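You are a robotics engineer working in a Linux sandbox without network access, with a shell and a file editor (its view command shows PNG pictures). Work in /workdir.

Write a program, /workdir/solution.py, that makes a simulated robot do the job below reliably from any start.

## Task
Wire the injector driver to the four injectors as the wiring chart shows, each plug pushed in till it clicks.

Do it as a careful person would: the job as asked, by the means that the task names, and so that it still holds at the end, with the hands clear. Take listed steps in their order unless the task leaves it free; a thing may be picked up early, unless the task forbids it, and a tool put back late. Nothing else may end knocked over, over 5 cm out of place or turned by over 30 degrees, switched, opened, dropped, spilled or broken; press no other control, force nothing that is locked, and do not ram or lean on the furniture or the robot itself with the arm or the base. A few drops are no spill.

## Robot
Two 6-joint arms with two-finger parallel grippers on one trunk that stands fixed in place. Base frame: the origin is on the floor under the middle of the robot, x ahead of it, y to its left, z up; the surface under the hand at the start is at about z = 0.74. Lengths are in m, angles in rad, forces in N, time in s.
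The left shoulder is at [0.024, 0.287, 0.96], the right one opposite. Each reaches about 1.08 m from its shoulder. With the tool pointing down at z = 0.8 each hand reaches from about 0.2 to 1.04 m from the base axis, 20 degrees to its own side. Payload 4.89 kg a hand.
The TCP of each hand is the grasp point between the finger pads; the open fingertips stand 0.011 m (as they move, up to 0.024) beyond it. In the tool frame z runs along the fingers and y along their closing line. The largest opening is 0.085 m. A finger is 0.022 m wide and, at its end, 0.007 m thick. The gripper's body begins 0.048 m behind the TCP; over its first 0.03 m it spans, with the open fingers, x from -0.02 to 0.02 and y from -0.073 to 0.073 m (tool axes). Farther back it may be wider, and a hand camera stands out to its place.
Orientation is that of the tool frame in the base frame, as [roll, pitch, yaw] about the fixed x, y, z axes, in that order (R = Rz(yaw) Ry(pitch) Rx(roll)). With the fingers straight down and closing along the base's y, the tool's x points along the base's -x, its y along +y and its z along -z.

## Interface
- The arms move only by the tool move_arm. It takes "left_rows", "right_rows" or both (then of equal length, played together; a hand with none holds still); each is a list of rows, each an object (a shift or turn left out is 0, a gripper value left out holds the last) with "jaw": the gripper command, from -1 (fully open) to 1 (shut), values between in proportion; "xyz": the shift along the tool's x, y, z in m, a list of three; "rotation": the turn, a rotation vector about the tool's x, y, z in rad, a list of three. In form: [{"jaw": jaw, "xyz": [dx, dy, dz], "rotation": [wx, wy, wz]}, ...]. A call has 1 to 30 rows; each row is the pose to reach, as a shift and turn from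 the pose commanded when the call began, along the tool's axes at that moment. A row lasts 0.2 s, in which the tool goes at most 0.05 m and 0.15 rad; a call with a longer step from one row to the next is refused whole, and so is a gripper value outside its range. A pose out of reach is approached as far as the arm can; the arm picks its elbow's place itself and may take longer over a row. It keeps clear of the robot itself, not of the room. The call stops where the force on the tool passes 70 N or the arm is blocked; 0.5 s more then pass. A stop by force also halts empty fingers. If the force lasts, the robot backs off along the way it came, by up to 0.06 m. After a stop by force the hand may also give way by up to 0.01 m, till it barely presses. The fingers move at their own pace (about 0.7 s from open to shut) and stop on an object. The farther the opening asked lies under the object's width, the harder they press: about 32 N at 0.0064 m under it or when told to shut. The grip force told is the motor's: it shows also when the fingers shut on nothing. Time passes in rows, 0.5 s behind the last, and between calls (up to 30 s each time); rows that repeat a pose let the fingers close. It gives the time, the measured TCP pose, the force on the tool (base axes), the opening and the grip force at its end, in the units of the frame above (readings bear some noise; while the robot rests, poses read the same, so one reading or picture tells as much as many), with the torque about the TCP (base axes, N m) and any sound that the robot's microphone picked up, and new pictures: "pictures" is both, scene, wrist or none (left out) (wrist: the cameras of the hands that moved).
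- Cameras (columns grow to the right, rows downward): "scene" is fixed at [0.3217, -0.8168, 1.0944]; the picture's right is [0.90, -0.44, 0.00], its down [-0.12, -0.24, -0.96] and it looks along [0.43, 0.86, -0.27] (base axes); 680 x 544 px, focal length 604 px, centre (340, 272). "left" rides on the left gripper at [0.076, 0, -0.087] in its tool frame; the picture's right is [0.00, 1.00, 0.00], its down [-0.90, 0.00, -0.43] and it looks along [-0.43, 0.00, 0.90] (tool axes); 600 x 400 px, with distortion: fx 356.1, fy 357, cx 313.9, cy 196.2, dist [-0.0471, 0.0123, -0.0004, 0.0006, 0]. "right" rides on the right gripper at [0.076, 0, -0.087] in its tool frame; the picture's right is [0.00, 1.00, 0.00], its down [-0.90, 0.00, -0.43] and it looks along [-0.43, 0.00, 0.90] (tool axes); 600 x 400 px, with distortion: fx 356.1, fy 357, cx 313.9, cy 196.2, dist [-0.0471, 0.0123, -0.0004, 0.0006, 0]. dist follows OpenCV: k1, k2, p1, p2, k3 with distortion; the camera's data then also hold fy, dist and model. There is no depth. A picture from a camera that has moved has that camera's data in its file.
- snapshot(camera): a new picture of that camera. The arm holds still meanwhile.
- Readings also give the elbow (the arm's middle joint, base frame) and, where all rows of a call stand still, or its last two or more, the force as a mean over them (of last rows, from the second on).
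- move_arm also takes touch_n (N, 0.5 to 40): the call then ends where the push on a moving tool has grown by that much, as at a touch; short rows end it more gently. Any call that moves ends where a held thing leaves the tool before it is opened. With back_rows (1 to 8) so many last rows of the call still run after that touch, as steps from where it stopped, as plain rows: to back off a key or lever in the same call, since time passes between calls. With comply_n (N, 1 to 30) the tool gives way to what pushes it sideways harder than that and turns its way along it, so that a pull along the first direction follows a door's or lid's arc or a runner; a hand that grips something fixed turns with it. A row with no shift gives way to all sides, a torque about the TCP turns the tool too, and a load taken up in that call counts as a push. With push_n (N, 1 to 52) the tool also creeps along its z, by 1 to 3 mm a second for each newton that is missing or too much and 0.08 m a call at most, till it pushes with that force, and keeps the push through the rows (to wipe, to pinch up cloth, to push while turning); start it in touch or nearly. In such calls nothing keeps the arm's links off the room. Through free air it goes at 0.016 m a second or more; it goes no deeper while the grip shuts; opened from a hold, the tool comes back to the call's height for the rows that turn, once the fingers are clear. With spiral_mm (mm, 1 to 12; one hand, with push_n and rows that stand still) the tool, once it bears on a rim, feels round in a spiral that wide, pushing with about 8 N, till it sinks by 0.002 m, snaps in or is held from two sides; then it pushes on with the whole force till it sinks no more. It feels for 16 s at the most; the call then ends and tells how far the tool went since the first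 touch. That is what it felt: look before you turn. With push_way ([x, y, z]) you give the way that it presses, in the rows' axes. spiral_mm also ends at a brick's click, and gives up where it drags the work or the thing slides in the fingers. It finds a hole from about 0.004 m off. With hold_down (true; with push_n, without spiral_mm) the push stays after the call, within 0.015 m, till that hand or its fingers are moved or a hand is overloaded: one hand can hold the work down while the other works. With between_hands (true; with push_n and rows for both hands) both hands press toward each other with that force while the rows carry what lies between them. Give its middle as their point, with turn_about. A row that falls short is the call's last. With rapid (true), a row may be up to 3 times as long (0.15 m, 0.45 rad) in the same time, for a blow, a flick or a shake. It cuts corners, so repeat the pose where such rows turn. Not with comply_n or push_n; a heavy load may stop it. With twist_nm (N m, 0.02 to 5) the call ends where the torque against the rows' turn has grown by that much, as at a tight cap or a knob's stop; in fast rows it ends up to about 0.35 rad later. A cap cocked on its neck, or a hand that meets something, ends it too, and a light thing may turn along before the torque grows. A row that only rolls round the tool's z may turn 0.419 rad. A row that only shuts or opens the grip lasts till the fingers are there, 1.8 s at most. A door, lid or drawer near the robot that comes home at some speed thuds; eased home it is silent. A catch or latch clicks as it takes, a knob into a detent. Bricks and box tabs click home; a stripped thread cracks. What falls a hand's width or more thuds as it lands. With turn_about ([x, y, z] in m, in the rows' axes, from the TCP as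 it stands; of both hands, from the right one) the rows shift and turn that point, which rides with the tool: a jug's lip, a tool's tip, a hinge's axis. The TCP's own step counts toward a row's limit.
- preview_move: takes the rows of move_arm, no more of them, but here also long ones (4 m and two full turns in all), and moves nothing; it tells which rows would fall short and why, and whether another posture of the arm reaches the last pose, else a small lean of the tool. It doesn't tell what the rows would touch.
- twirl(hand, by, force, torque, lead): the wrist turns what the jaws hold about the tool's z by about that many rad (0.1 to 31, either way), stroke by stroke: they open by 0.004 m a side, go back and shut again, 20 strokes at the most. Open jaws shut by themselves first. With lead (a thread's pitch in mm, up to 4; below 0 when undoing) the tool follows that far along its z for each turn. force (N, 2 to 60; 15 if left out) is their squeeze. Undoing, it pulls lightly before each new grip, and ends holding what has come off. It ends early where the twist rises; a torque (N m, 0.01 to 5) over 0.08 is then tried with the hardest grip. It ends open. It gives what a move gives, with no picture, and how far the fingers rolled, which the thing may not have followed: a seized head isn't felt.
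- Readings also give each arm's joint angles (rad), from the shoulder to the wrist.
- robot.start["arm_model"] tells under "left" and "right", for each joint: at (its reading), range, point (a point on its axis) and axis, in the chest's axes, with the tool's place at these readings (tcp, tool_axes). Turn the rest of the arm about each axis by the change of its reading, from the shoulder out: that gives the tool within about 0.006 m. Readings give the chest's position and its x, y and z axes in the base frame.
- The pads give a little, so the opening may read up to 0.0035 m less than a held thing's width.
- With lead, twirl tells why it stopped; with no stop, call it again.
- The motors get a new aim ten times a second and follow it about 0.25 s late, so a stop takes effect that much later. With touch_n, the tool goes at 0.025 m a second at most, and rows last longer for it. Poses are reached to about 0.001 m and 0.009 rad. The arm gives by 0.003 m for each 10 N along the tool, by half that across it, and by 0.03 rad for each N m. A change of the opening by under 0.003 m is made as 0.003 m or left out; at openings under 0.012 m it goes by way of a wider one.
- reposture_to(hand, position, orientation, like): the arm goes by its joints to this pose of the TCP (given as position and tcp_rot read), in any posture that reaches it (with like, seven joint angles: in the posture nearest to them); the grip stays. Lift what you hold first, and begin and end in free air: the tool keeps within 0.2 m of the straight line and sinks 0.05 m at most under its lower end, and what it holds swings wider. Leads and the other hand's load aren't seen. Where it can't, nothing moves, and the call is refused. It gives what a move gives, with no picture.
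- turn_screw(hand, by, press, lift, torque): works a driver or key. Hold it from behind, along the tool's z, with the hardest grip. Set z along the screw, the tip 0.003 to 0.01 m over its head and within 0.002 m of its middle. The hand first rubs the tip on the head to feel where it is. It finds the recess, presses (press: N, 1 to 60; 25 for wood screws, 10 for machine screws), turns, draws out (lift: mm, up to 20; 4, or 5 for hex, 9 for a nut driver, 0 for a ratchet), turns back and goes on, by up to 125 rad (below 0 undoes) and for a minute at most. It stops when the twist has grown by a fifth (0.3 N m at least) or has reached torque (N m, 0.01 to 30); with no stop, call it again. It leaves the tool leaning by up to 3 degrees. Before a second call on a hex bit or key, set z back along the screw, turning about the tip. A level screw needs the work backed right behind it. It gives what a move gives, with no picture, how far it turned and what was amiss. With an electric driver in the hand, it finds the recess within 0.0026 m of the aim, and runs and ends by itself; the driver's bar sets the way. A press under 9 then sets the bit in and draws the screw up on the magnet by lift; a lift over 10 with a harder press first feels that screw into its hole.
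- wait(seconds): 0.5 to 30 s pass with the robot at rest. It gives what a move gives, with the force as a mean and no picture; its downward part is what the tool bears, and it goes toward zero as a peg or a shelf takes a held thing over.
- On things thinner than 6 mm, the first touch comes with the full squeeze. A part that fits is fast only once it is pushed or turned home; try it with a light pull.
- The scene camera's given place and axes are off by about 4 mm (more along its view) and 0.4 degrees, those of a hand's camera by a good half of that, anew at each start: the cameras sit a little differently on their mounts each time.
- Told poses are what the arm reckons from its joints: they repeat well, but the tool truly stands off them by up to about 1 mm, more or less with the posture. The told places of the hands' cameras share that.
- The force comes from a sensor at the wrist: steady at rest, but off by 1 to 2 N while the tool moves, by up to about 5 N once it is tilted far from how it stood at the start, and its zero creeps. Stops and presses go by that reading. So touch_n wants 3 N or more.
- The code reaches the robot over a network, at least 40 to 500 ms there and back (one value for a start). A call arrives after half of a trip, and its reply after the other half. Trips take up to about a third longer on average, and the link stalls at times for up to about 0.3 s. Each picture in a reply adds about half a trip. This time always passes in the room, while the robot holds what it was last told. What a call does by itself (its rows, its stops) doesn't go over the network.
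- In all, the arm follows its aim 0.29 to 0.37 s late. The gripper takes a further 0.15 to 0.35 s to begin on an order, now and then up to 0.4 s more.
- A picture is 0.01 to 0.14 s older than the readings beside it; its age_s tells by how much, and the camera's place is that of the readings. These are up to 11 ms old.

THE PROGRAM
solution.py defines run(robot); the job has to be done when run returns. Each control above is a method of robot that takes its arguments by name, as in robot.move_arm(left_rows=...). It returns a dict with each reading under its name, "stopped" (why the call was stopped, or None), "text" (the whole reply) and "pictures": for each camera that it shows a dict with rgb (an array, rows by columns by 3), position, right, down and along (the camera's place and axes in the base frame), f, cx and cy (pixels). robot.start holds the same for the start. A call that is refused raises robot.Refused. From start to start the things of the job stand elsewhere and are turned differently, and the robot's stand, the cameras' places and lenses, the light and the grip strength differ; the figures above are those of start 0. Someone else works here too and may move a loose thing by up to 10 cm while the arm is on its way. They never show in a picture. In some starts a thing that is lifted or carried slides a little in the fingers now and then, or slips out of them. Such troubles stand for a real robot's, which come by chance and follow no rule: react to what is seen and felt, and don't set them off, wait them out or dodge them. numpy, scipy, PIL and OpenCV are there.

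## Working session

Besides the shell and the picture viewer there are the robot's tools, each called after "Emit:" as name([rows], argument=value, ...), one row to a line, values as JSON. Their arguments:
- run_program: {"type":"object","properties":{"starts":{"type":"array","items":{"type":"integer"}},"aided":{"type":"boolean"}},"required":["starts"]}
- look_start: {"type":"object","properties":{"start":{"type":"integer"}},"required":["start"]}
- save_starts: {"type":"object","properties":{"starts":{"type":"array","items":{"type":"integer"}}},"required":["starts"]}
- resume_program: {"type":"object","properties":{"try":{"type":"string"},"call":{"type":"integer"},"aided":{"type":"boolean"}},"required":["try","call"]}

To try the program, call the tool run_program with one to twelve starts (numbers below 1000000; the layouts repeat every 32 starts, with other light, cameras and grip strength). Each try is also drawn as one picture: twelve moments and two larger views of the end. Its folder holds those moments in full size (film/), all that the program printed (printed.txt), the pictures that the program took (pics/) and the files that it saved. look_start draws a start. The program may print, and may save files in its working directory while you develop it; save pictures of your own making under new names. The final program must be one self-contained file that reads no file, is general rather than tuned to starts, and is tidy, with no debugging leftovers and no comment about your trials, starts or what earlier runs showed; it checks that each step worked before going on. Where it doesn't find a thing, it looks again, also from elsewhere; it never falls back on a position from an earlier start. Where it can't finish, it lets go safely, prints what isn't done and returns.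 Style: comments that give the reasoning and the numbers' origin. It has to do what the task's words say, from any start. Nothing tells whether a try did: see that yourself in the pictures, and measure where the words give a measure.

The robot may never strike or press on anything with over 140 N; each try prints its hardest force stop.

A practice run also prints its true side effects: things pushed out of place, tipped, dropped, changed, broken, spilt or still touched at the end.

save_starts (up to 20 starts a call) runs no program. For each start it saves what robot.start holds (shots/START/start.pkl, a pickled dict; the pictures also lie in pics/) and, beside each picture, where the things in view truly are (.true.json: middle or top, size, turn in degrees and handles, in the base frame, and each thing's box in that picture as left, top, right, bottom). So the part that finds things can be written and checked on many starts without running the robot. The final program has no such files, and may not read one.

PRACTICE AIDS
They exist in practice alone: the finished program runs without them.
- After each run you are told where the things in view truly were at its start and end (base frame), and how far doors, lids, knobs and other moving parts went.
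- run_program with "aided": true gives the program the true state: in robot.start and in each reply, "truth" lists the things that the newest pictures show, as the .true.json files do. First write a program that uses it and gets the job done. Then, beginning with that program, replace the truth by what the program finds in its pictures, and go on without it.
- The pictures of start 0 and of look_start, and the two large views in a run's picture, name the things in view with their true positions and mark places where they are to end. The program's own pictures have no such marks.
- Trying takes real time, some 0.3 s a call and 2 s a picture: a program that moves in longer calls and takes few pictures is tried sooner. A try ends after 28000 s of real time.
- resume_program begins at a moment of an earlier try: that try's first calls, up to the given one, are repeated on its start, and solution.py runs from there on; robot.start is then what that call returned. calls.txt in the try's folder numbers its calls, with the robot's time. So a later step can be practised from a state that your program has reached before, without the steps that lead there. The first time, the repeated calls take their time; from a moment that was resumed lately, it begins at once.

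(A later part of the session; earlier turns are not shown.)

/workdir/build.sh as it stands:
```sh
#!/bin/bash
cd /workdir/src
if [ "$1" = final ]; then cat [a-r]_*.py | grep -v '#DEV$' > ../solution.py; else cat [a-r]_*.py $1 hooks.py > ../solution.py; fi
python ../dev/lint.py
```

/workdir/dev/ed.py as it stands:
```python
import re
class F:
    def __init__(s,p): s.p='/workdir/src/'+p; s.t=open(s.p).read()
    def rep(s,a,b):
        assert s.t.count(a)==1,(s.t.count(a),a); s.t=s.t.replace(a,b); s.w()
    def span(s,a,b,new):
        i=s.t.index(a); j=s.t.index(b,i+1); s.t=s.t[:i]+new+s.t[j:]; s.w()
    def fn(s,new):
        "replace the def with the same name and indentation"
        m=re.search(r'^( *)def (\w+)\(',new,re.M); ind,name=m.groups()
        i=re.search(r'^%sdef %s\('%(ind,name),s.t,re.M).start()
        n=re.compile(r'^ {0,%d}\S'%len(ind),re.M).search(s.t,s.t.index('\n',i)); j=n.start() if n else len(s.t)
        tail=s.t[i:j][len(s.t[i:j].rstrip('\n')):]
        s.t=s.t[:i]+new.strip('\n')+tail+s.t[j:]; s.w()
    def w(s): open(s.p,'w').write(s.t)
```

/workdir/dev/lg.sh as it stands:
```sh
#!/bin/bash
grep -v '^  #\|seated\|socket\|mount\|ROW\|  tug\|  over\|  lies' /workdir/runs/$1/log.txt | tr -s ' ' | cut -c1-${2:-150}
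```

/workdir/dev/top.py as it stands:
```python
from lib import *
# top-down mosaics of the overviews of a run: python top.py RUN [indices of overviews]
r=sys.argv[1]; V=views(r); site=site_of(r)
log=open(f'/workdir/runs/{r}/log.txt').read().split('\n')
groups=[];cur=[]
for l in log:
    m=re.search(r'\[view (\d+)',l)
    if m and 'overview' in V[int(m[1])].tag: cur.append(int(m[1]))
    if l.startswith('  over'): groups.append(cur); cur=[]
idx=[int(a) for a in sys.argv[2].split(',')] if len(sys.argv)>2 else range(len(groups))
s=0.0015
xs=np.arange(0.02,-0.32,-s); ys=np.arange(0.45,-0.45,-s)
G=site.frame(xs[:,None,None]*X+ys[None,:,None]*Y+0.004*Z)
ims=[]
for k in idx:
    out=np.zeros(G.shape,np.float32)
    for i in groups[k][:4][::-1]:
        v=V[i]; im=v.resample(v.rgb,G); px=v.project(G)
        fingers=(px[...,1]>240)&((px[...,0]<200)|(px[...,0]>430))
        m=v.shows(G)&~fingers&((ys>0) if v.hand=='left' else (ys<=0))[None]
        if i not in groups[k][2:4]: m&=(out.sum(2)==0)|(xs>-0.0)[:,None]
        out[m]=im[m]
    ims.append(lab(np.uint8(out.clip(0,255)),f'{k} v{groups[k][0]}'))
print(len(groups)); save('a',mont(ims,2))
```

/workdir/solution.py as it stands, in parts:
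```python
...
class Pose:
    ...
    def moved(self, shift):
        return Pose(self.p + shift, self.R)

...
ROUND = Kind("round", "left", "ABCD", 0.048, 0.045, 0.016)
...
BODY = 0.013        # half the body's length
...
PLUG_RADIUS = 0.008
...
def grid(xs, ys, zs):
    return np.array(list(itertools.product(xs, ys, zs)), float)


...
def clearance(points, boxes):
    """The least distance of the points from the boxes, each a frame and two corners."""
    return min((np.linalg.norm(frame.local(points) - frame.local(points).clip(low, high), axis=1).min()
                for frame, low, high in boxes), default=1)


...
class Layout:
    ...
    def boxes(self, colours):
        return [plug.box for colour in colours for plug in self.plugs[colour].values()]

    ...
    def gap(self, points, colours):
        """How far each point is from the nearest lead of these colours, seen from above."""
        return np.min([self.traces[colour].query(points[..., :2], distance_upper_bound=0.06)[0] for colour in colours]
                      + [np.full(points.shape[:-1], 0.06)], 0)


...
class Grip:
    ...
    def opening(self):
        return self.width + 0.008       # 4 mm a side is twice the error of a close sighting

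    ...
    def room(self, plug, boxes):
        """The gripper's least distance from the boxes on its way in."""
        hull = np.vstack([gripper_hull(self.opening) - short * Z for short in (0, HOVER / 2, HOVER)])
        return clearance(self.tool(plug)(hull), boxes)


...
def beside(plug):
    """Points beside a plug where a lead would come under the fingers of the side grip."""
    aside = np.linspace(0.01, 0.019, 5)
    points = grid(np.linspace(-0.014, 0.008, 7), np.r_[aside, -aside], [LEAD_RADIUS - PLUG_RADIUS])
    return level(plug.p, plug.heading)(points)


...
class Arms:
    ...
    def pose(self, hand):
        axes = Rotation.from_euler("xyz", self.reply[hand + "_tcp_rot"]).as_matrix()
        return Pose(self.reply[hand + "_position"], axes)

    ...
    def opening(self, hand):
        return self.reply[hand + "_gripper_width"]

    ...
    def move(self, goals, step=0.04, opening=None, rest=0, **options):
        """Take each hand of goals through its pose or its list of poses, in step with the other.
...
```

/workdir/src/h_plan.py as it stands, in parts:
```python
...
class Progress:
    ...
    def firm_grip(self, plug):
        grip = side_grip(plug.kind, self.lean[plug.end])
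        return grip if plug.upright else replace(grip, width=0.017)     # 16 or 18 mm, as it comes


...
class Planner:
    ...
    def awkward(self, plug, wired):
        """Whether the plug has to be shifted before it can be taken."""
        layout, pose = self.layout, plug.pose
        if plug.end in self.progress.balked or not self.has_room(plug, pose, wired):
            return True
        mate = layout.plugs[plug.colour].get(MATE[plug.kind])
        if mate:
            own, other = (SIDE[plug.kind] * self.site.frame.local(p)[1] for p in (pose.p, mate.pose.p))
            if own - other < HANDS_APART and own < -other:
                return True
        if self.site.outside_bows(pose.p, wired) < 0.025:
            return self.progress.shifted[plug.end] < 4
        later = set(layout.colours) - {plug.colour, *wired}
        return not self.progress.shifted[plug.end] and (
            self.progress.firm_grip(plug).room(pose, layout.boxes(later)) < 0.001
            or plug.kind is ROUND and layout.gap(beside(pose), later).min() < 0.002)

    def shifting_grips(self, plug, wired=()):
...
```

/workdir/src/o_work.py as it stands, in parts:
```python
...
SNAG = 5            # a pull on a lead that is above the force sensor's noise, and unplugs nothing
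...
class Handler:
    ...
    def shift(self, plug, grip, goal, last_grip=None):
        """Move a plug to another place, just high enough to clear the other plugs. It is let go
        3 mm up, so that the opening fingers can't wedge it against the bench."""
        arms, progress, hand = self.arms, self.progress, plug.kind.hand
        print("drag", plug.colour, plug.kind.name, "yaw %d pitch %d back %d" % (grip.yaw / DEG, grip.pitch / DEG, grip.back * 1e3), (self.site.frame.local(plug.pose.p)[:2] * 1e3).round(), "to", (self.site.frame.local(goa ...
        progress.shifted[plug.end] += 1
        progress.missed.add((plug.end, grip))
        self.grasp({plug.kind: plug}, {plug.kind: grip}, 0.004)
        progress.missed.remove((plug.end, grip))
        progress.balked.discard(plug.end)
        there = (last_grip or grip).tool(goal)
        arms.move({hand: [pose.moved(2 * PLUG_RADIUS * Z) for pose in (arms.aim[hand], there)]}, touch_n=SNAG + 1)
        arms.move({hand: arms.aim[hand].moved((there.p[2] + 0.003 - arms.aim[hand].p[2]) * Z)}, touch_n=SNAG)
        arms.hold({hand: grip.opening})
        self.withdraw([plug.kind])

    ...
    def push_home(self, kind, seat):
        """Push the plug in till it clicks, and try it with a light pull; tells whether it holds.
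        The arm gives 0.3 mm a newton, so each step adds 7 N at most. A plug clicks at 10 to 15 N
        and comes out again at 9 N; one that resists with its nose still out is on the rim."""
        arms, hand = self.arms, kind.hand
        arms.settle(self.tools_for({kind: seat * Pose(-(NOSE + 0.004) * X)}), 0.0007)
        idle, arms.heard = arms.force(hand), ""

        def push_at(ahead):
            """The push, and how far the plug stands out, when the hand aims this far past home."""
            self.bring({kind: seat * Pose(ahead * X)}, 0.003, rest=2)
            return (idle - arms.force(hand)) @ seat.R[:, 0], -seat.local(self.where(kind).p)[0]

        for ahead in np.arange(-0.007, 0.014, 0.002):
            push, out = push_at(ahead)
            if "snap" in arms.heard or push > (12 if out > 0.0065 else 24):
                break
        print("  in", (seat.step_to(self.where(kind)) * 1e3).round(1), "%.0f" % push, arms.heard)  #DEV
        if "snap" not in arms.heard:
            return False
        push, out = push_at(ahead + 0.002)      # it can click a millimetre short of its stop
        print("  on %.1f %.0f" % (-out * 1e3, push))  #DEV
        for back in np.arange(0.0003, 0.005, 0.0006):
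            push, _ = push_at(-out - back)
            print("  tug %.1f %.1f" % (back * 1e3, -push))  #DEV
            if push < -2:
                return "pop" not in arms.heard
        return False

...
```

```bash
cd /workdir; dev/lg.sh 020_start70 110 | grep -v 'crowd 0.00\|held\|^ on\|^ in' | sed -n '11,44p'; grep -B1 -A1 '#277\|#325' runs/020_start70/log.txt | cut -c1-110; grep -B1 "close on the plug" runs/020_start70/log.txt | cut -c1-110; cd dev; python top.py 020_start70 3,4,5,6,7,8
```

```text
 slide green square 0.74 [ 0.9 -0. -0.6 2.5 -15.7 -5.9]
 slide green round 0.64 [ 0. -0.2 -0.1 -1.3 -5.6 -6.5]
 order ('yellow', 'red', 'blue') 0.08 0
 hover yellow square 0.51 [ 4.8 -3.3 0.4 12.9 -3.4 -73.1] True
 hover yellow round 0.94 [ 0.9 1.2 -0.4 -0.9 24.2 3.5] True
 slide yellow square 0.87 [ -4.3 -0.2 13.6 3.3 -222. -12.4]
Once more with the yellow lead: a plug has slid in the fingers.
 order ('yellow', 'red', 'blue') 0.19 1
drag yellow round yaw -90 pitch 10 back 0 [-239. 208.] to [-240. 230.]
 hover yellow round 0.99 [-0.1 0.1 -0.4 1. -3.1 -2.4] True
 order ('yellow', 'red', 'blue') 0.08 0
 hover yellow square 0.7 [ -1.2 3. 1.2 1573.4 24.1 9.3] False
roll yellow False False
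drag yellow square yaw 90 pitch -40 back 0 [-251. -282.] to [-251. -282.]
 hover yellow square 0.76 [-0.3 -0.5 0.6 20.8 20.6 72.4] False
 crowd 0.14
Once more with the yellow lead: something is in the fingers' way.
 order ('yellow', 'red', 'blue') 0.27 1
drag yellow square yaw 90 pitch 10 back 0 [-254. -283.] to [-210. -290.]
 hover yellow square 0.63 [-1.1 2.3 0.4 3.4 19.4 22.9] True
Once more with the yellow lead: the fingers didn't close on the plug alone.
 order ('yellow', 'red', 'blue') 0.24 1
drag yellow square yaw 0 pitch 0 back 26 [-250. -296.] to [-200. -290.]
 hover yellow square 0.94 [ -0.5 -0.1 -0.2 -0.6 -10.2 3.6] True
 crowd 0.17
 order ('yellow', 'red', 'blue') 0.08 0
 hover yellow square 0.94 [-0.2 -0.7 -0.4 -3.2 -1.9 -9. ] True
 hover yellow round 0.94 [ 1.5 0.3 -0.5 -1.8 9.6 -0.4] True
 crowd 0.01
 slide yellow square 0.8 [ 0.7 -0.1 -0.8 9. -29.3 -8.3]
 slide yellow round 0.75 [-0.2 -0.2 0.5 -1.7 -5.4 -7.2]
 order ('red', 'blue') 0.08 1
drag red square yaw 90 pitch 10 back 0 [ -76. -325.] to [-110. -320.]
 hover red square 1.0 [ -1.4 0.6 -0.8 13.5 -8.7 -13.3] True
  #276 t331 settle | r [549.5 -307.8 792.8] e[-0.2 -0.5 0.1] a8 F[0.9 -0.7 1.0] w33.5
  #277 t333 reach | r [539.0 -305.3 780.5] e[5.2 -0.5 7.0] a8 F[0.9 -0.4 1.2] w33.5 !! stopped in row 1 (right
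  #278 t334 reach | r [540.2 -305.7 781.5] e[0.6 -0.3 0.2] a0 F[1.1 -0.3 1.3] w33.5
--
  #324 t385 settle | r [515.2 -289.3 790.8] e[-0.8 -0.5 0.2] a7 F[-0.3 0.1 0.2] w17.2
  #325 t387 reach | r [516.1 -289.3 768.5] e[0.1 -0.5 2.9] a7 F[-0.2 0.1 1.2] w17.2 !! stopped in row 1 (right
  #326 t388 reach | r [516.0 -289.3 768.7] e[-0.1 -0.0 -0.8] a0 F[-0.5 0.3 0.7] w17.2
  #302 t360 grasp | r [508.0 -301.0 780.0] e[-0.6 0.1 2.9] a6 F[-1.2 1.0 6.4] w0.0
Once more with the yellow lead: the fingers didn't close on the plug alone.
12
```

View /workdir/v/a.png

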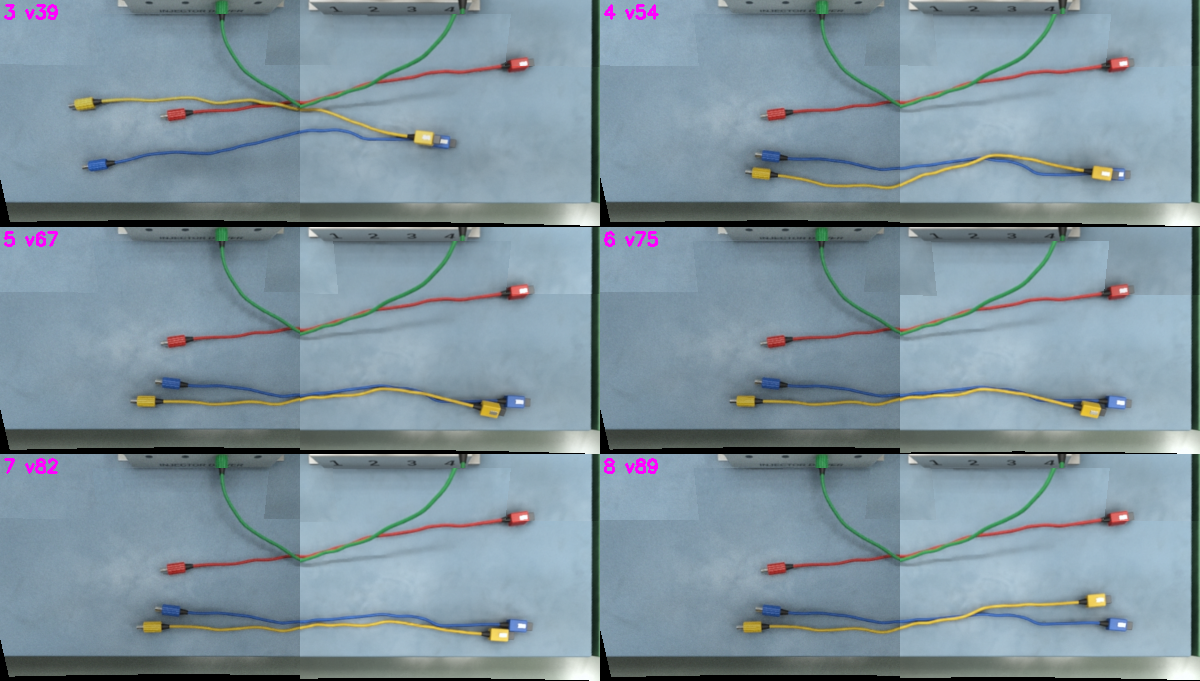

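```bash
cd /workdir; grep -B9 '^  on .* 30' runs/020*/log.txt | cut -c10-130 | tail -9; dev/lg.sh 020_start75 110 | grep -v 'crowd 0.00\|held\|^ on\|^ in\|hover.*round' | sed -n '2,34p'; cd dev; python top.py 020_start75 0,2,3,4,5,6
```

```text
start74/log.txt-  #315 t504 bring | l [843.1 7.1 803.2] e[-0.6 -1.0 -0.1] a7 F[-5.0 -0.1 0.4] w15.6
start74/log.txt-  #316 t506 bring | l [845.0 7.4 803.3] e[-0.7 -0.7 -0.0] a9 F[-5.9 -0.5 0.8] w15.6
start74/log.txt-  #317 t507 bring | l [846.1 7.4 803.4] e[-1.6 -0.7 0.1] a10 F[-9.2 0.0 0.5] w15.6
start74/log.txt-  #318 t509 bring | l [846.8 7.6 803.6] e[-2.9 -0.5 0.3] a12 F[-12.6 0.5 1.6] w15.6
start74/log.txt-  #319 t511 bring | l [847.6 7.4 803.6] e[-4.1 -0.7 0.3] a15 F[-16.0 1.7 2.4] w15.6
start74/log.txt-  #320 t512 bring | l [849.9 7.6 803.4] e[-3.8 -0.5 0.1] a8 F[-18.0 3.2 2.8] w15.6 !! heard: snap
start74/log.txt-  in [-1.  -0.5  0.1 -0.5  8.  -0.9] 17 heard: snap
start74/log.txt-  #321 t514 bring | l [850.0 7.7 803.3] e[-5.7 -0.4 -0.0] a6 F[-31.0 8.2 4.5] w15.6
start74/log.txt:  on -0.8 30
 order ('yellow', 'green', 'red', 'blue') 1.36 1
drag red square yaw 90 pitch 10 back 0 [-135. -142.] to [-180. -155.]
 hover red square 0.98 [ 0.1 0.5 -0.7 12.3 -10.8 -0.3] True
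 crowd 0.17
 order ('green', 'red', 'yellow', 'blue') 1.99 1
drag green round yaw -90 pitch 10 back 0 [-66. 238.] to [-90. 245.]
 order ('green', 'red', 'yellow', 'blue') 2.36 0
 hover green square 0.96 [-0.6 -1.7 0.3 -0.6 5.3 -4. ] True
 slide green square 0.86 [ 0.4 -0.1 -0.6 7.4 -30.2 -11.9]
 slide green round 0.66 [ 0.2 -0.3 -0.3 -1.6 -18.9 -9.7]
 order ('red', 'yellow', 'blue') 2.09 0
 hover red square 0.96 [ 0.7 -1.6 -0.4 1.5 -4.1 -20.5] True
 crowd 0.04
Once more with the red lead: something is in the fingers' way.
 order ('red', 'yellow', 'blue') 2.49 1
drag red square yaw 90 pitch 10 back 0 [-179. -213.] to [-190. -260.]
 hover red square 0.96 [ -0.4 -0.3 -0.6 11.4 -5.4 -20.5] True
 crowd 0.01
 order ('red', 'yellow', 'blue') 2.51 0
 hover red square 0.95 [ 0.1 -1.2 -0.7 -1.8 7.4 -27.7] True
 slide red square 0.85 [ 0.4 -0.1 -0.5 4.9 -18.9 -10.9]
 slide red round 0.68 [ 0.1 -0.2 -0.3 -1.6 -19.6 -6.2]
 order ('yellow', 'blue') 0.64 0
 hover yellow square 0.95 [ 0.1 -1.3 -0.5 0.1 -3.1 -2.1] True
 slide yellow square 0.78 [ -0.2 -0.2 -0.2 10.4 -92.1 -13. ]
 slide yellow round 0.71 [ 0.9 -0.3 -0.6 -1.3 -49.1 -6.7]
 order ('blue',) 0.0 0
 hover blue square 0.91 [ 0.6 -0.3 0.5 -2.5 11.1 23.1] True
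 slide blue square 0.77 [ -0.6 -0.2 -0.7 12.7 -91.8 -9.9]
 slide blue round 0.59 [ -0.9 -0.3 -3.8 -0.5 -146. -11. ]
Once more with the blue lead: a plug has tipped in the fingers.
 order ('blue',) 2.0 0
 slide blue round 0.57 [-0.2 -0.2 0. -0.8 -1.4 -1.4]
9
```

View /workdir/v/a.png

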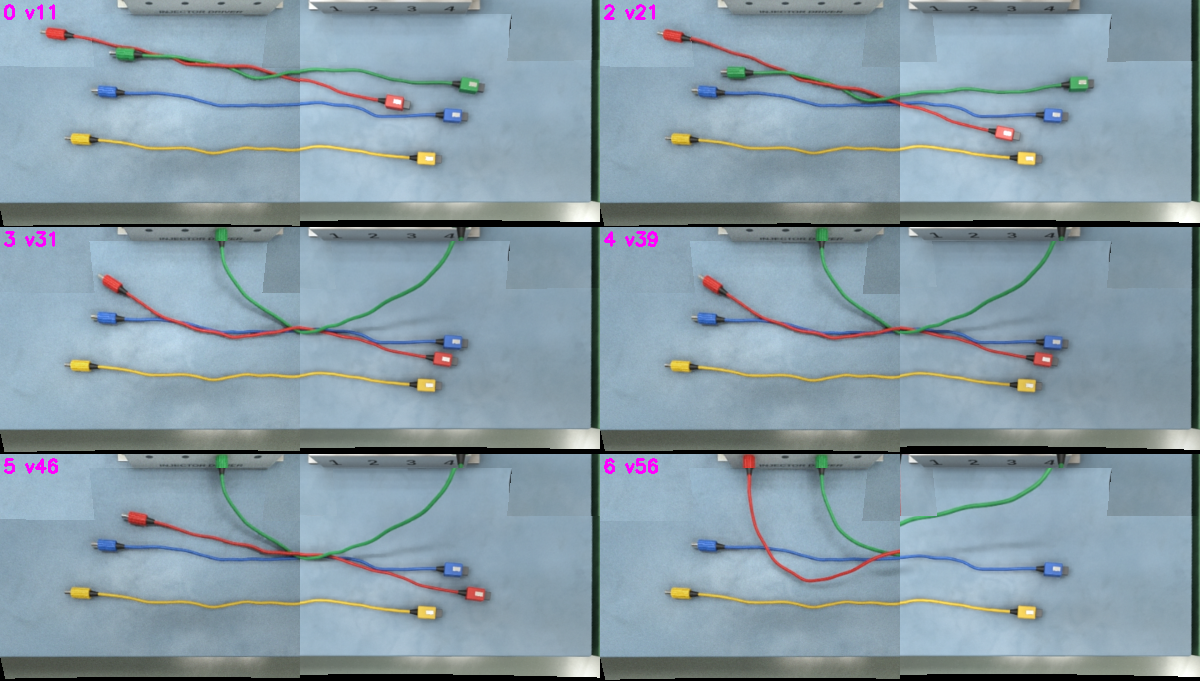

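```bash
cd /workdir/dev; python - <<'E'
from ed import *
f=F('h_plan.py')
f.rep('''        return not self.progress.shifted[plug.end] and (
            self.progress.firm_grip(plug).room(pose, layout.boxes(later)) < 0.001
            or plug.kind is ROUND and layout.gap(beside(pose), later).min() < 0.002)
''','''        boxes, axis = layout.boxes(later), pose(grid([-BODY, 0, BODY], [0], [0]))
        if min(self.progress.firm_grip(plug).room(pose, boxes), clearance(axis, boxes)) < 0.001:
            return self.progress.shifted[plug.end] < 3
        crowded = plug.kind is ROUND and layout.gap(beside(pose), later).min() < 0.002
        return crowded and not self.progress.shifted[plug.end]
''')
f.rep('''        """Whether the plug has to be shifted before it can be taken."""
''','''        """Whether the plug has to be shifted before it can be taken. The less harm a hindrance
        does, the fewer shifts are spent on it."""
''')
f=F('o_work.py')
f.rep('''        arms.move({hand: [pose.moved(2 * PLUG_RADIUS * Z) for pose in (arms.aim[hand], there)]}, touch_n=SNAG + 1)
        arms.move({hand: arms.aim[hand].moved((there.p[2] + 0.003 - arms.aim[hand].p[2]) * Z)}, touch_n=SNAG)
''','''        arms.move({hand: [pose.moved(3 * PLUG_RADIUS * Z) for pose in (arms.aim[hand], there)]}, touch_n=SNAG + 1)
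        if arms.opening(hand) > grip.width / 2:     # if it has slipped out, the next look finds it
            arms.move({hand: arms.aim[hand].moved((there.p[2] + 0.003 - arms.aim[hand].p[2]) * Z)}, touch_n=SNAG)
''')
f.rep('''        push, out = push_at(ahead + 0.002)      # it can click a millimetre short of its stop
''','''        if push < 15:       # it can click a millimetre short of its stop
            push, out = push_at(ahead + 0.002)
''')
E
cd ..; ./build.sh; grep -c '3 \* PLUG_RADIUS' solution.py
```

```text
1
```

Emit:
run_program(starts=[76,77,78,79,80,81,82,83,84,85,86,93])

```text
start 76: the program ran to its end; ended at 582 s after 435 calls; force stops 0; side effects: none; picture: runs/021_start76/film.png
truly, at the start (base frame, m): red injector lead middle [0.768, 0.048, 0.743]; red round plug middle [0.76, 0.298, 0.748], turned -7.0 degrees; red square plug middle [0.708, -0.177, 0.748], turned 138.0 degrees; yellow injector lead middle [0.724, -0.11, 0.743]; yellow round plug middle [0.816, 0.075, 0.748], turned -68.0 degrees; yellow square plug middle [0.729, -0.352, 0.748], turned 169.0 degrees; green injector lead middle [0.805, 0.005, 0.743]; green round plug middle [0.822, 0.262, 0.748], turned -4.0 degrees; green square plug middle [0.787, -0.251, 0.748], turned 176.0 degrees; blue injector lead middle [0.635, 0.074, 0.743]; blue round plug middle [0.654, 0.33, 0.748], turned -4.0 degrees; blue square plug middle [0.617, -0.183, 0.748], turned 176.0 degrees
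truly, at the end (base frame, m): red injector lead middle [0.748, 0.055, 0.782]; red round plug middle [0.851, 0.202, 0.785], turned -90.0 degrees; red square plug middle [0.851, -0.079, 0.868], turned -90.0 degrees; yellow injector lead middle [0.755, -0.018, 0.795]; yellow round plug middle [0.851, 0.154, 0.785], turned -89.0 degrees; yellow square plug middle [0.851, -0.186, 0.868], turned -91.0 degrees; green injector lead middle [0.755, -0.073, 0.801]; green round plug middle [0.851, 0.106, 0.785], turned -90.0 degrees; green square plug middle [0.851, -0.241, 0.868], turned -91.0 degrees; blue injector lead middle [0.731, -0.044, 0.788]; blue round plug middle [0.851, 0.058, 0.785], turned -89.0 degrees; blue square plug middle [0.851, -0.133, 0.868], turned -90.0 degrees; yellow inlet cap middle [0.783, 0.565, 0.749], turned -90.0 degrees; small drive hub middle [0.805, -0.615, 0.759], turned -90.0 degrees; brass restrictor middle [0.858, 0.589, 0.757], turned -90.0 degrees; large pilot ring middle [0.895, -0.615, 0.751], turned -90.0 degrees
All eight plugs have clicked and are home. | cpu 39

start 77: the program ran to its end; ended at 577 s after 440 calls; force stops 0; side effects: none; picture: runs/021_start77/film.png
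truly, at the start (base frame, m): red injector lead middle [0.689, -0.105, 0.743]; red round plug middle [0.692, 0.153, 0.748], turned -1.0 degrees; red square plug middle [0.686, -0.362, 0.748], turned 179.0 degrees; yellow injector lead middle [0.577, -0.145, 0.743]; yellow round plug middle [0.595, 0.112, 0.748], turned -4.0 degrees; yellow square plug middle [0.558, -0.402, 0.748], turned 176.0 degrees; green injector lead middle [0.772, -0.16, 0.743]; green round plug middle [0.791, 0.097, 0.748], turned -4.0 degrees; green square plug middle [0.753, -0.416, 0.748], turned 176.0 degrees; blue injector lead middle [0.724, -0.236, 0.743]; blue round plug middle [0.712, 0.021, 0.748], turned 3.0 degrees; blue square plug middle [0.736, -0.493, 0.748], turned -177.0 degrees
truly, at the end (base frame, m): red injector lead middle [0.695, -0.092, 0.785]; red round plug middle [0.8, 0.052, 0.785], turned -89.0 degrees; red square plug middle [0.801, -0.229, 0.868], turned -90.0 degrees; yellow injector lead middle [0.702, -0.166, 0.804]; yellow round plug middle [0.801, 0.004, 0.785], turned -90.0 degrees; yellow square plug middle [0.801, -0.337, 0.868], turned -90.0 degrees; green injector lead middle [0.702, -0.223, 0.808]; green round plug middle [0.801, -0.044, 0.785], turned -90.0 degrees; green square plug middle [0.801, -0.391, 0.868], turned -90.0 degrees; blue injector lead middle [0.681, -0.193, 0.784]; blue round plug middle [0.801, -0.092, 0.785], turned -90.0 degrees; blue square plug middle [0.8, -0.283, 0.867], turned -90.0 degrees; yellow inlet cap middle [0.733, 0.415, 0.749], turned -90.0 degrees; small drive hub middle [0.755, -0.765, 0.759], turned -90.0 degrees; brass restrictor middle [0.808, 0.439, 0.757], turned -90.0 degrees; red outlet cap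 middle [0.675, 0.47, 0.752], turned -90.0 degrees
All eight plugs have clicked and are home. | cpu 31

start 78: the program ran to its end; ended at 437 s after 288 calls; force stops 0; side effects: none; picture: runs/021_start78/film.png
truly, at the start (base frame, m): red injector lead middle [0.719, -0.007, 0.743]; red round plug middle [0.71, 0.251, 0.748], turned 2.0 degrees; red square plug middle [0.729, -0.264, 0.748], turned -178.0 degrees; yellow injector lead middle [0.607, -0.013, 0.743]; yellow round plug middle [0.605, 0.245, 0.748], turned 1.0 degrees; yellow square plug middle [0.609, -0.27, 0.748], turned -180.0 degrees; green injector lead middle [0.801, -0.084, 0.743]; green round plug middle [0.829, 0.172, 0.748], turned -6.0 degrees; green square plug middle [0.773, -0.34, 0.748], turned 174.0 degrees; blue injector lead middle [0.684, -0.126, 0.743]; blue round plug middle [0.692, 0.131, 0.748], turned -2.0 degrees; blue square plug middle [0.676, -0.383, 0.748], turned 178.0 degrees
truly, at the end (base frame, m): red injector lead middle [0.748, -0.042, 0.782]; red round plug middle [0.85, 0.102, 0.785], turned -90.0 degrees; red square plug middle [0.851, -0.179, 0.868], turned -90.0 degrees; yellow injector lead middle [0.755, -0.118, 0.798]; yellow round plug middle [0.851, 0.054, 0.785], turned -89.0 degrees; yellow square plug middle [0.851, -0.287, 0.868], turned -91.0 degrees; green injector lead middle [0.755, -0.173, 0.8]; green round plug middle [0.851, 0.006, 0.785], turned -89.0 degrees; green square plug middle [0.851, -0.341, 0.868], turned -91.0 degrees; blue injector lead middle [0.73, -0.143, 0.79]; blue round plug middle [0.851, -0.042, 0.785], turned -90.0 degrees; blue square plug middle [0.851, -0.233, 0.868], turned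 -90.0 degrees; yellow inlet cap middle [0.783, 0.465, 0.749], turned -90.0 degrees; small drive hub middle [0.805, -0.715, 0.759], turned -90.0 degrees; brass restrictor middle [0.858, 0.489, 0.757], turned -90.0 degrees; large pilot ring middle [0.895, -0.715, 0.751], turned -90.0 degrees
All eight plugs have clicked and are home. | cpu 19

start 79: the program ran to its end; ended at 413 s after 327 calls; force stops 0; side effects: none; picture: runs/021_start79/film.png
truly, at the start (base frame, m): red injector lead middle [0.738, -0.251, 0.743]; red round plug middle [0.73, 0.007, 0.748], turned 2.0 degrees; red square plug middle [0.746, -0.507, 0.748], turned -178.0 degrees; yellow injector lead middle [0.515, -0.207, 0.743]; yellow round plug middle [0.511, 0.051, 0.748], turned 1.0 degrees; yellow square plug middle [0.518, -0.464, 0.748], turned -179.0 degrees; green injector lead middle [0.64, -0.056, 0.743]; green round plug middle [0.61, 0.2, 0.748], turned 7.0 degrees; green square plug middle [0.669, -0.311, 0.748], turned -173.0 degrees; blue injector lead middle [0.592, -0.192, 0.743]; blue round plug middle [0.614, 0.064, 0.748], turned -5.0 degrees; blue square plug middle [0.569, -0.448, 0.748], turned 175.0 degrees
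truly, at the end (base frame, m): red injector lead middle [0.648, -0.093, 0.782]; red round plug middle [0.751, 0.052, 0.785], turned -90.0 degrees; red square plug middle [0.751, -0.229, 0.868], turned -90.0 degrees; yellow injector lead middle [0.655, -0.167, 0.798]; yellow round plug middle [0.751, 0.004, 0.785], turned -90.0 degrees; yellow square plug middle [0.751, -0.337, 0.868], turned -91.0 degrees; green injector lead middle [0.656, -0.223, 0.8]; green round plug middle [0.751, -0.044, 0.785], turned -90.0 degrees; green square plug middle [0.751, -0.391, 0.868], turned -91.0 degrees; blue injector lead middle [0.629, -0.193, 0.79]; blue round plug middle [0.751, -0.092, 0.785], turned -90.0 degrees; blue square plug middle [0.751, -0.283, 0.868], turned -90.0 degrees; small drive hub middle [0.705, -0.765, 0.759], turned -90.0 degrees; large pilot ring middle [0.795, -0.765, 0.751], turned -90.0 degrees; seal tin middle [0.615, -0.83, 0.753], turned -90.0 degrees; large drive hub middle [0.705, -0.865, 0.761], turned -90.0 degrees
All eight plugs have clicked and are home. | cpu 27

start 80: the program ran to its end; ended at 520 s after 350 calls; force stops 0; side effects: none; picture: runs/021_start80/film.png
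truly, at the start (base frame, m): red injector lead middle [0.704, 0.115, 0.743]; red round plug middle [0.738, 0.37, 0.748], turned -8.0 degrees; red square plug middle [0.672, -0.14, 0.748], turned 172.0 degrees; yellow injector lead middle [0.561, -0.016, 0.743]; yellow round plug middle [0.566, 0.241, 0.748], turned -1.0 degrees; yellow square plug middle [0.555, -0.273, 0.748], turned 179.0 degrees; green injector lead middle [0.794, 0.109, 0.743]; green round plug middle [0.805, 0.366, 0.748], turned -2.0 degrees; green square plug middle [0.788, -0.147, 0.748], turned -180.0 degrees; blue injector lead middle [0.75, -0.066, 0.743]; blue round plug middle [0.725, 0.19, 0.748], turned 6.0 degrees; blue square plug middle [0.79, -0.32, 0.748], turned -165.0 degrees
truly, at the end (base frame, m): red injector lead middle [0.694, 0.109, 0.787]; red round plug middle [0.801, 0.252, 0.785], turned -89.0 degrees; red square plug middle [0.801, -0.029, 0.868], turned -90.0 degrees; yellow injector lead middle [0.707, 0.032, 0.795]; yellow round plug middle [0.801, 0.204, 0.785], turned -90.0 degrees; yellow square plug middle [0.801, -0.137, 0.868], turned -91.0 degrees; green injector lead middle [0.709, -0.025, 0.795]; green round plug middle [0.801, 0.156, 0.785], turned -90.0 degrees; green square plug middle [0.801, -0.191, 0.868], turned -90.0 degrees; blue injector lead middle [0.68, 0.005, 0.788]; blue round plug middle [0.801, 0.108, 0.785], turned -89.0 degrees; blue square plug middle [0.801, -0.083, 0.868], turned -90.0 degrees; small drive hub middle [0.755, -0.565, 0.759], turned -90.0 degrees; brass restrictor middle [0.808, 0.639, 0.757], turned -90.0 degrees; red outlet cap middle [0.675, 0.67, 0.752], turned -90.0 degrees; large pilot ring middle [0.845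, -0.565, 0.751], turned -90.0 degrees
All eight plugs have clicked and are home. | cpu 28

start 81: the program ran to its end; ended at 543 s after 401 calls; force stops 0; side effects: none; picture: runs/021_start81/film.png
truly, at the start (base frame, m): red injector lead middle [0.538, 0.009, 0.745]; red round plug middle [0.488, 0.261, 0.748], turned 97.0 degrees; red square plug middle [0.599, -0.242, 0.749], turned 122.0 degrees; yellow injector lead middle [0.547, -0.15, 0.744]; yellow round plug middle [0.489, 0.1, 0.748], turned 12.0 degrees; yellow square plug middle [0.614, -0.398, 0.748], turned -164.0 degrees; green injector lead middle [0.68, -0.067, 0.743]; green round plug middle [0.686, 0.191, 0.748], turned -1.0 degrees; green square plug middle [0.673, -0.324, 0.748], turned 179.0 degrees; blue injector lead middle [0.573, -0.092, 0.743]; blue round plug middle [0.56, 0.163, 0.748], turned 0.0 degrees; blue square plug middle [0.566, -0.344, 0.748], turned -178.0 degrees; yellow inlet cap middle [0.633, 0.515, 0.749], turned -90.0 degrees; brass restrictor middle [0.708, 0.539, 0.757], turned -90.0 degrees; copper seal ring middle [0.752, 0.539, 0.764], turned -90.0 degrees; red outlet cap middle [0.633, 0.57, 0.752], turned -90.0 degrees
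truly, at the end (base frame, m): red injector lead middle [0.596, 0.007, 0.785]; red round plug middle [0.701, 0.152, 0.785], turned -90.0 degrees; red square plug middle [0.701, -0.129, 0.868], turned -90.0 degrees; yellow injector lead middle [0.603, -0.066, 0.801]; yellow round plug middle [0.701, 0.104, 0.785], turned -90.0 degrees; yellow square plug middle [0.701, -0.237, 0.868], turned -91.0 degrees; green injector lead middle [0.608, -0.125, 0.794]; green round plug middle [0.701, 0.056, 0.785], turned -90.0 degrees; green square plug middle [0.701, -0.291, 0.868], turned -91.0 degrees; blue injector lead middle [0.578, -0.092, 0.794]; blue round plug middle [0.701, 0.008, 0.785], turned -90.0 degrees; blue square plug middle [0.701, -0.183, 0.868], turned -90.0 degrees; yellow inlet cap middle [0.633, 0.515, 0.749], turned -90.0 degrees; small drive hub middle [0.655, -0.665, 0.759], turned -90.0 degrees; brass restrictor middle [0.708, 0.539, 0.757], turned -90.0 degrees; red outlet cap middle [0.575, 0.57, 0.752], turned -90.0 degrees
All eight plugs have clicked and are home. | cpu 42

start 82: the program ran to its end; ended at 617 s after 484 calls; force stops 0; side effects: none; picture: runs/021_start82/film.png
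truly, at the start (base frame, m): red injector lead middle [0.662, 0.057, 0.744]; red round plug middle [0.594, 0.301, 0.748], turned 11.0 degrees; red square plug middle [0.714, -0.188, 0.748], turned 178.0 degrees; yellow injector lead middle [0.666, -0.159, 0.743]; yellow round plug middle [0.711, 0.095, 0.748], turned -8.0 degrees; yellow square plug middle [0.622, -0.412, 0.748], turned 170.0 degrees; green injector lead middle [0.786, -0.037, 0.743]; green round plug middle [0.787, 0.221, 0.748], turned 0.0 degrees; green square plug middle [0.784, -0.294, 0.748], turned 180.0 degrees; blue injector lead middle [0.672, -0.023, 0.75]; blue round plug middle [0.669, 0.23, 0.748], turned 2.0 degrees; blue square plug middle [0.595, -0.263, 0.749], turned 142.0 degrees; yellow inlet cap middle [0.733, 0.515, 0.749], turned -90.0 degrees; red outlet cap middle [0.675, 0.57, 0.752], turned -90.0 degrees; brass restrictor middle [0.808, 0.539, 0.757], turned -90.0 degrees; red outlet cap middle [0.733, 0.57, 0.752], turned -90.0 degrees
truly, at the end (base frame, m): red injector lead middle [0.696, 0.008, 0.785]; red round plug middle [0.801, 0.152, 0.785], turned -90.0 degrees; red square plug middle [0.801, -0.129, 0.868], turned -90.0 degrees; yellow injector lead middle [0.702, -0.065, 0.804]; yellow round plug middle [0.801, 0.104, 0.785], turned -90.0 degrees; yellow square plug middle [0.801, -0.237, 0.868], turned -91.0 degrees; green injector lead middle [0.702, -0.121, 0.81]; green round plug middle [0.801, 0.056, 0.785], turned -90.0 degrees; green square plug middle [0.801, -0.291, 0.868], turned -91.0 degrees; blue injector lead middle [0.681, -0.094, 0.785]; blue round plug middle [0.801, 0.008, 0.785], turned -90.0 degrees; blue square plug middle [0.801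, -0.183, 0.868], turned -90.0 degrees; small drive hub middle [0.755, -0.665, 0.759], turned -90.0 degrees; red outlet cap middle [0.675, 0.57, 0.752], turned -90.0 degrees; large pilot ring middle [0.845, -0.665, 0.751], turned -90.0 degrees; seal tin middle [0.665, -0.73, 0.753], turned -90.0 degrees
All eight plugs have clicked and are home. | cpu 50

start 83: the program ran to its end; ended at 433 s after 305 calls; force stops 0; side effects: none; picture: runs/021_start83/film.png
truly, at the start (base frame, m): red injector lead middle [0.738, -0.21, 0.743]; red round plug middle [0.705, 0.045, 0.748], turned 15.0 degrees; red square plug middle [0.758, -0.467, 0.748], turned -174.0 degrees; yellow injector lead middle [0.541, -0.198, 0.743]; yellow round plug middle [0.517, 0.059, 0.748], turned 5.0 degrees; yellow square plug middle [0.565, -0.454, 0.748], turned -175.0 degrees; green injector lead middle [0.711, -0.048, 0.743]; green round plug middle [0.754, 0.206, 0.748], turned -9.0 degrees; green square plug middle [0.669, -0.302, 0.748], turned 171.0 degrees; blue injector lead middle [0.578, -0.133, 0.743]; blue round plug middle [0.556, 0.124, 0.748], turned 5.0 degrees; blue square plug middle [0.601, -0.389, 0.748], turned -175.0 degrees
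truly, at the end (base frame, m): red injector lead middle [0.649, -0.042, 0.782]; red round plug middle [0.751, 0.102, 0.785], turned -89.0 degrees; red square plug middle [0.751, -0.179, 0.868], turned -90.0 degrees; yellow injector lead middle [0.655, -0.118, 0.797]; yellow round plug middle [0.751, 0.054, 0.785], turned -89.0 degrees; yellow square plug middle [0.751, -0.287, 0.868], turned -91.0 degrees; green injector lead middle [0.656, -0.173, 0.799]; green round plug middle [0.751, 0.006, 0.785], turned -90.0 degrees; green square plug middle [0.751, -0.341, 0.868], turned -91.0 degrees; blue injector lead middle [0.63, -0.143, 0.789]; blue round plug middle [0.751, -0.042, 0.785], turned -90.0 degrees; blue square plug middle [0.751, -0.233, 0.868], turned -90.0 degrees; yellow inlet cap middle [0.683, 0.465, 0.749], turned -90.0 degrees; small drive hub middle [0.705, -0.715, 0.759], turned -90.0 degrees; red outlet cap middle [0.625, 0.52, 0.752], turned -90.0 degrees; large pilot ring middle [0.795, -0.715, 0.751], turned -90.0 degrees
All eight plugs have clicked and are home. | cpu 21

start 84: the program ran to its end; ended at 506 s after 323 calls; force stops 0; side effects: none; picture: runs/021_start84/film.png
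truly, at the start (base frame, m): red injector lead middle [0.717, -0.079, 0.744]; red round plug middle [0.665, 0.172, 0.748], turned 6.0 degrees; red square plug middle [0.772, -0.329, 0.748], turned -169.0 degrees; yellow injector lead middle [0.594, -0.106, 0.743]; yellow round plug middle [0.599, 0.151, 0.748], turned -1.0 degrees; yellow square plug middle [0.588, -0.363, 0.748], turned 179.0 degrees; green injector lead middle [0.71, -0.136, 0.744]; green round plug middle [0.747, 0.117, 0.748], turned -11.0 degrees; green square plug middle [0.714, -0.391, 0.748], turned -177.0 degrees; blue injector lead middle [0.68, -0.058, 0.743]; blue round plug middle [0.727, 0.193, 0.748], turned -9.0 degrees; blue square plug middle [0.639, -0.31, 0.748], turned 170.0 degrees; yellow inlet cap middle [0.733, 0.415, 0.749], turned -90.0 degrees; red outlet cap middle [0.675, 0.47, 0.752], turned -90.0 degrees; brass restrictor middle [0.808, 0.439, 0.757], turned -90.0 degrees; red outlet cap middle [0.733, 0.47, 0.752], turned -90.0 degrees
truly, at the end (base frame, m): red injector lead middle [0.696, -0.091, 0.785]; red round plug middle [0.801, 0.052, 0.785], turned -90.0 degrees; red square plug middle [0.801, -0.229, 0.868], turned -90.0 degrees; yellow injector lead middle [0.708, -0.168, 0.792]; yellow round plug middle [0.801, 0.004, 0.785], turned -89.0 degrees; yellow square plug middle [0.801, -0.337, 0.868], turned -91.0 degrees; green injector lead middle [0.707, -0.224, 0.797]; green round plug middle [0.801, -0.044, 0.785], turned -90.0 degrees; green square plug middle [0.801, -0.391, 0.868], turned -91.0 degrees; blue injector lead middle [0.68, -0.194, 0.789]; blue round plug middle [0.801, -0.092, 0.785], turned -90.0 degrees; blue square plug middle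 [0.801, -0.283, 0.868], turned -90.0 degrees; small drive hub middle [0.755, -0.765, 0.759], turned -90.0 degrees; large pilot ring middle [0.845, -0.765, 0.751], turned -90.0 degrees; copper seal ring middle [0.852, 0.439, 0.764], turned -90.0 degrees; seal tin middle [0.665, -0.83, 0.753], turned -90.0 degrees
All eight plugs have clicked and are home. | cpu 26

start 85: the program ran to its end; ended at 498 s after 330 calls; force stops 0; side effects: none; picture: runs/021_start85/film.png
truly, at the start (base frame, m): red injector lead middle [0.64, 0.088, 0.743]; red round plug middle [0.653, 0.345, 0.748], turned -3.0 degrees; red square plug middle [0.627, -0.168, 0.748], turned 177.0 degrees; yellow injector lead middle [0.537, 0.053, 0.743]; yellow round plug middle [0.553, 0.31, 0.748], turned -4.0 degrees; yellow square plug middle [0.52, -0.203, 0.748], turned 176.0 degrees; green injector lead middle [0.716, 0.033, 0.743]; green round plug middle [0.714, 0.291, 0.748], turned 1.0 degrees; green square plug middle [0.719, -0.224, 0.748], turned -179.0 degrees; blue injector lead middle [0.584, 0.08, 0.743]; blue round plug middle [0.598, 0.337, 0.748], turned -3.0 degrees; blue square plug middle [0.569, -0.177, 0.748], turned 177.0 degrees; yellow inlet cap middle [0.683, 0.615, 0.749], turned -90.0 degrees; brass restrictor middle [0.758, 0.639, 0.757], turned -90.0 degrees; copper seal ring middle [0.802, 0.639, 0.764], turned -90.0 degrees; red outlet cap middle [0.683, 0.67, 0.752], turned -90.0 degrees
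truly, at the end (base frame, m): red injector lead middle [0.648, 0.107, 0.783]; red round plug middle [0.751, 0.252, 0.785], turned -90.0 degrees; red square plug middle [0.751, -0.029, 0.868], turned -90.0 degrees; yellow injector lead middle [0.655, 0.032, 0.797]; yellow round plug middle [0.751, 0.204, 0.785], turned -90.0 degrees; yellow square plug middle [0.751, -0.137, 0.868], turned -91.0 degrees; green injector lead middle [0.656, -0.023, 0.799]; green round plug middle [0.751, 0.156, 0.785], turned -90.0 degrees; blue injector lead middle [0.63, 0.007, 0.79]; blue round plug middle [0.751, 0.108, 0.785], turned -89.0 degrees; blue square plug middle [0.751, -0.083, 0.868], turned -90.0 degrees; yellow inlet cap middle [0.683, 0.615, 0.749], turned -90.0 degrees; small drive hub middle [0.705, -0.565, 0.759], turned -90.0 degrees; brass restrictor middle [0.758, 0.639, 0.757], turned -90.0 degrees; red outlet cap middle [0.625, 0.67, 0.752], turned -90.0 degrees; large pilot ring middle [0.795, -0.565, 0.751], turned -90.0 degrees
All eight plugs have clicked and are home. | cpu 26

start 86: the program ran to its end; ended at 491 s after 352 calls; force stops 0; side effects: none; picture: runs/021_start86/film.png
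truly, at the start (base frame, m): red injector lead middle [0.738, 0.142, 0.743]; red round plug middle [0.718, 0.399, 0.748], turned 4.0 degrees; red square plug middle [0.758, -0.114, 0.748], turned -175.0 degrees; yellow injector lead middle [0.615, 0.109, 0.743]; yellow round plug middle [0.624, 0.367, 0.748], turned -2.0 degrees; yellow square plug middle [0.606, -0.147, 0.748], turned 178.0 degrees; green injector lead middle [0.771, -0.039, 0.743]; green round plug middle [0.77, 0.218, 0.748], turned 0.0 degrees; green square plug middle [0.77, -0.297, 0.748], turned -180.0 degrees; blue injector lead middle [0.633, 0.04, 0.743]; blue round plug middle [0.64, 0.297, 0.748], turned -1.0 degrees; blue square plug middle [0.627, -0.217, 0.748], turned 179.0 degrees; yellow inlet cap middle [0.733, 0.615, 0.749], turned -90.0 degrees
truly, at the end (base frame, m): red injector lead middle [0.698, 0.108, 0.782]; red round plug middle [0.801, 0.252, 0.785], turned -90.0 degrees; red square plug middle [0.801, -0.029, 0.868], turned -90.0 degrees; yellow injector lead middle [0.705, 0.033, 0.797]; yellow round plug middle [0.801, 0.204, 0.785], turned -90.0 degrees; yellow square plug middle [0.801, -0.137, 0.868], turned -90.0 degrees; green injector lead middle [0.706, -0.024, 0.8]; green round plug middle [0.801, 0.156, 0.785], turned -90.0 degrees; green square plug middle [0.801, -0.191, 0.868], turned -91.0 degrees; blue injector lead middle [0.68, 0.007, 0.789]; blue round plug middle [0.801, 0.108, 0.785], turned -90.0 degrees; blue square plug middle [0.801, -0.083, 0.868], turned -90.0 degrees; yellow inlet cap middle [0.733, 0.615, 0.749], turned -90.0 degrees; small drive hub middle [0.755, -0.565, 0.759], turned -90.0 degrees; brass restrictor middle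 [0.808, 0.639, 0.757], turned -90.0 degrees; red outlet cap middle [0.675, 0.67, 0.752], turned -90.0 degrees
All eight plugs have clicked and are home. | cpu 29

start 93: the program ran to its end; ended at 673 s after 446 calls; force stops 0; side effects: none; picture: runs/021_start93/film.png
truly, at the start (base frame, m): red injector lead middle [0.758, 0.014, 0.743]; red round plug middle [0.752, 0.271, 0.748], turned 1.0 degrees; red square plug middle [0.764, -0.243, 0.748], turned -179.0 degrees; yellow injector lead middle [0.726, -0.169, 0.747]; yellow round plug middle [0.776, 0.083, 0.748], turned 33.0 degrees; yellow square plug middle [0.668, -0.419, 0.749], turned -84.0 degrees; green injector lead middle [0.811, -0.095, 0.743]; green round plug middle [0.79, 0.162, 0.748], turned 5.0 degrees; green square plug middle [0.832, -0.351, 0.748], turned -175.0 degrees; blue injector lead middle [0.72, -0.085, 0.743]; blue round plug middle [0.704, 0.167, 0.748], turned -7.0 degrees; blue square plug middle [0.751, -0.337, 0.748], turned 179.0 degrees
truly, at the end (base frame, m): red injector lead middle [0.746, 0.009, 0.785]; red round plug middle [0.851, 0.152, 0.785], turned -90.0 degrees; red square plug middle [0.851, -0.129, 0.868], turned -90.0 degrees; yellow injector lead middle [0.757, -0.067, 0.795]; yellow round plug middle [0.851, 0.104, 0.785], turned -90.0 degrees; yellow square plug middle [0.851, -0.237, 0.868], turned -91.0 degrees; green injector lead middle [0.759, -0.125, 0.794]; green round plug middle [0.851, 0.056, 0.785], turned -90.0 degrees; green square plug middle [0.851, -0.291, 0.868], turned -91.0 degrees; blue injector lead middle [0.73, -0.094, 0.788]; blue round plug middle [0.851, 0.008, 0.785], turned -90.0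 degrees; blue square plug middle [0.851, -0.183, 0.868], turned -90.0 degrees; yellow inlet cap middle [0.783, 0.515, 0.749], turned -90.0 degrees; small drive hub middle [0.805, -0.665, 0.759], turned -90.0 degrees; brass restrictor middle [0.858, 0.539, 0.757], turned -90.0 degrees; red outlet cap middle [0.725, 0.57, 0.752], turned -90.0 degrees
All eight plugs have clicked and are home. | cpu 38
```

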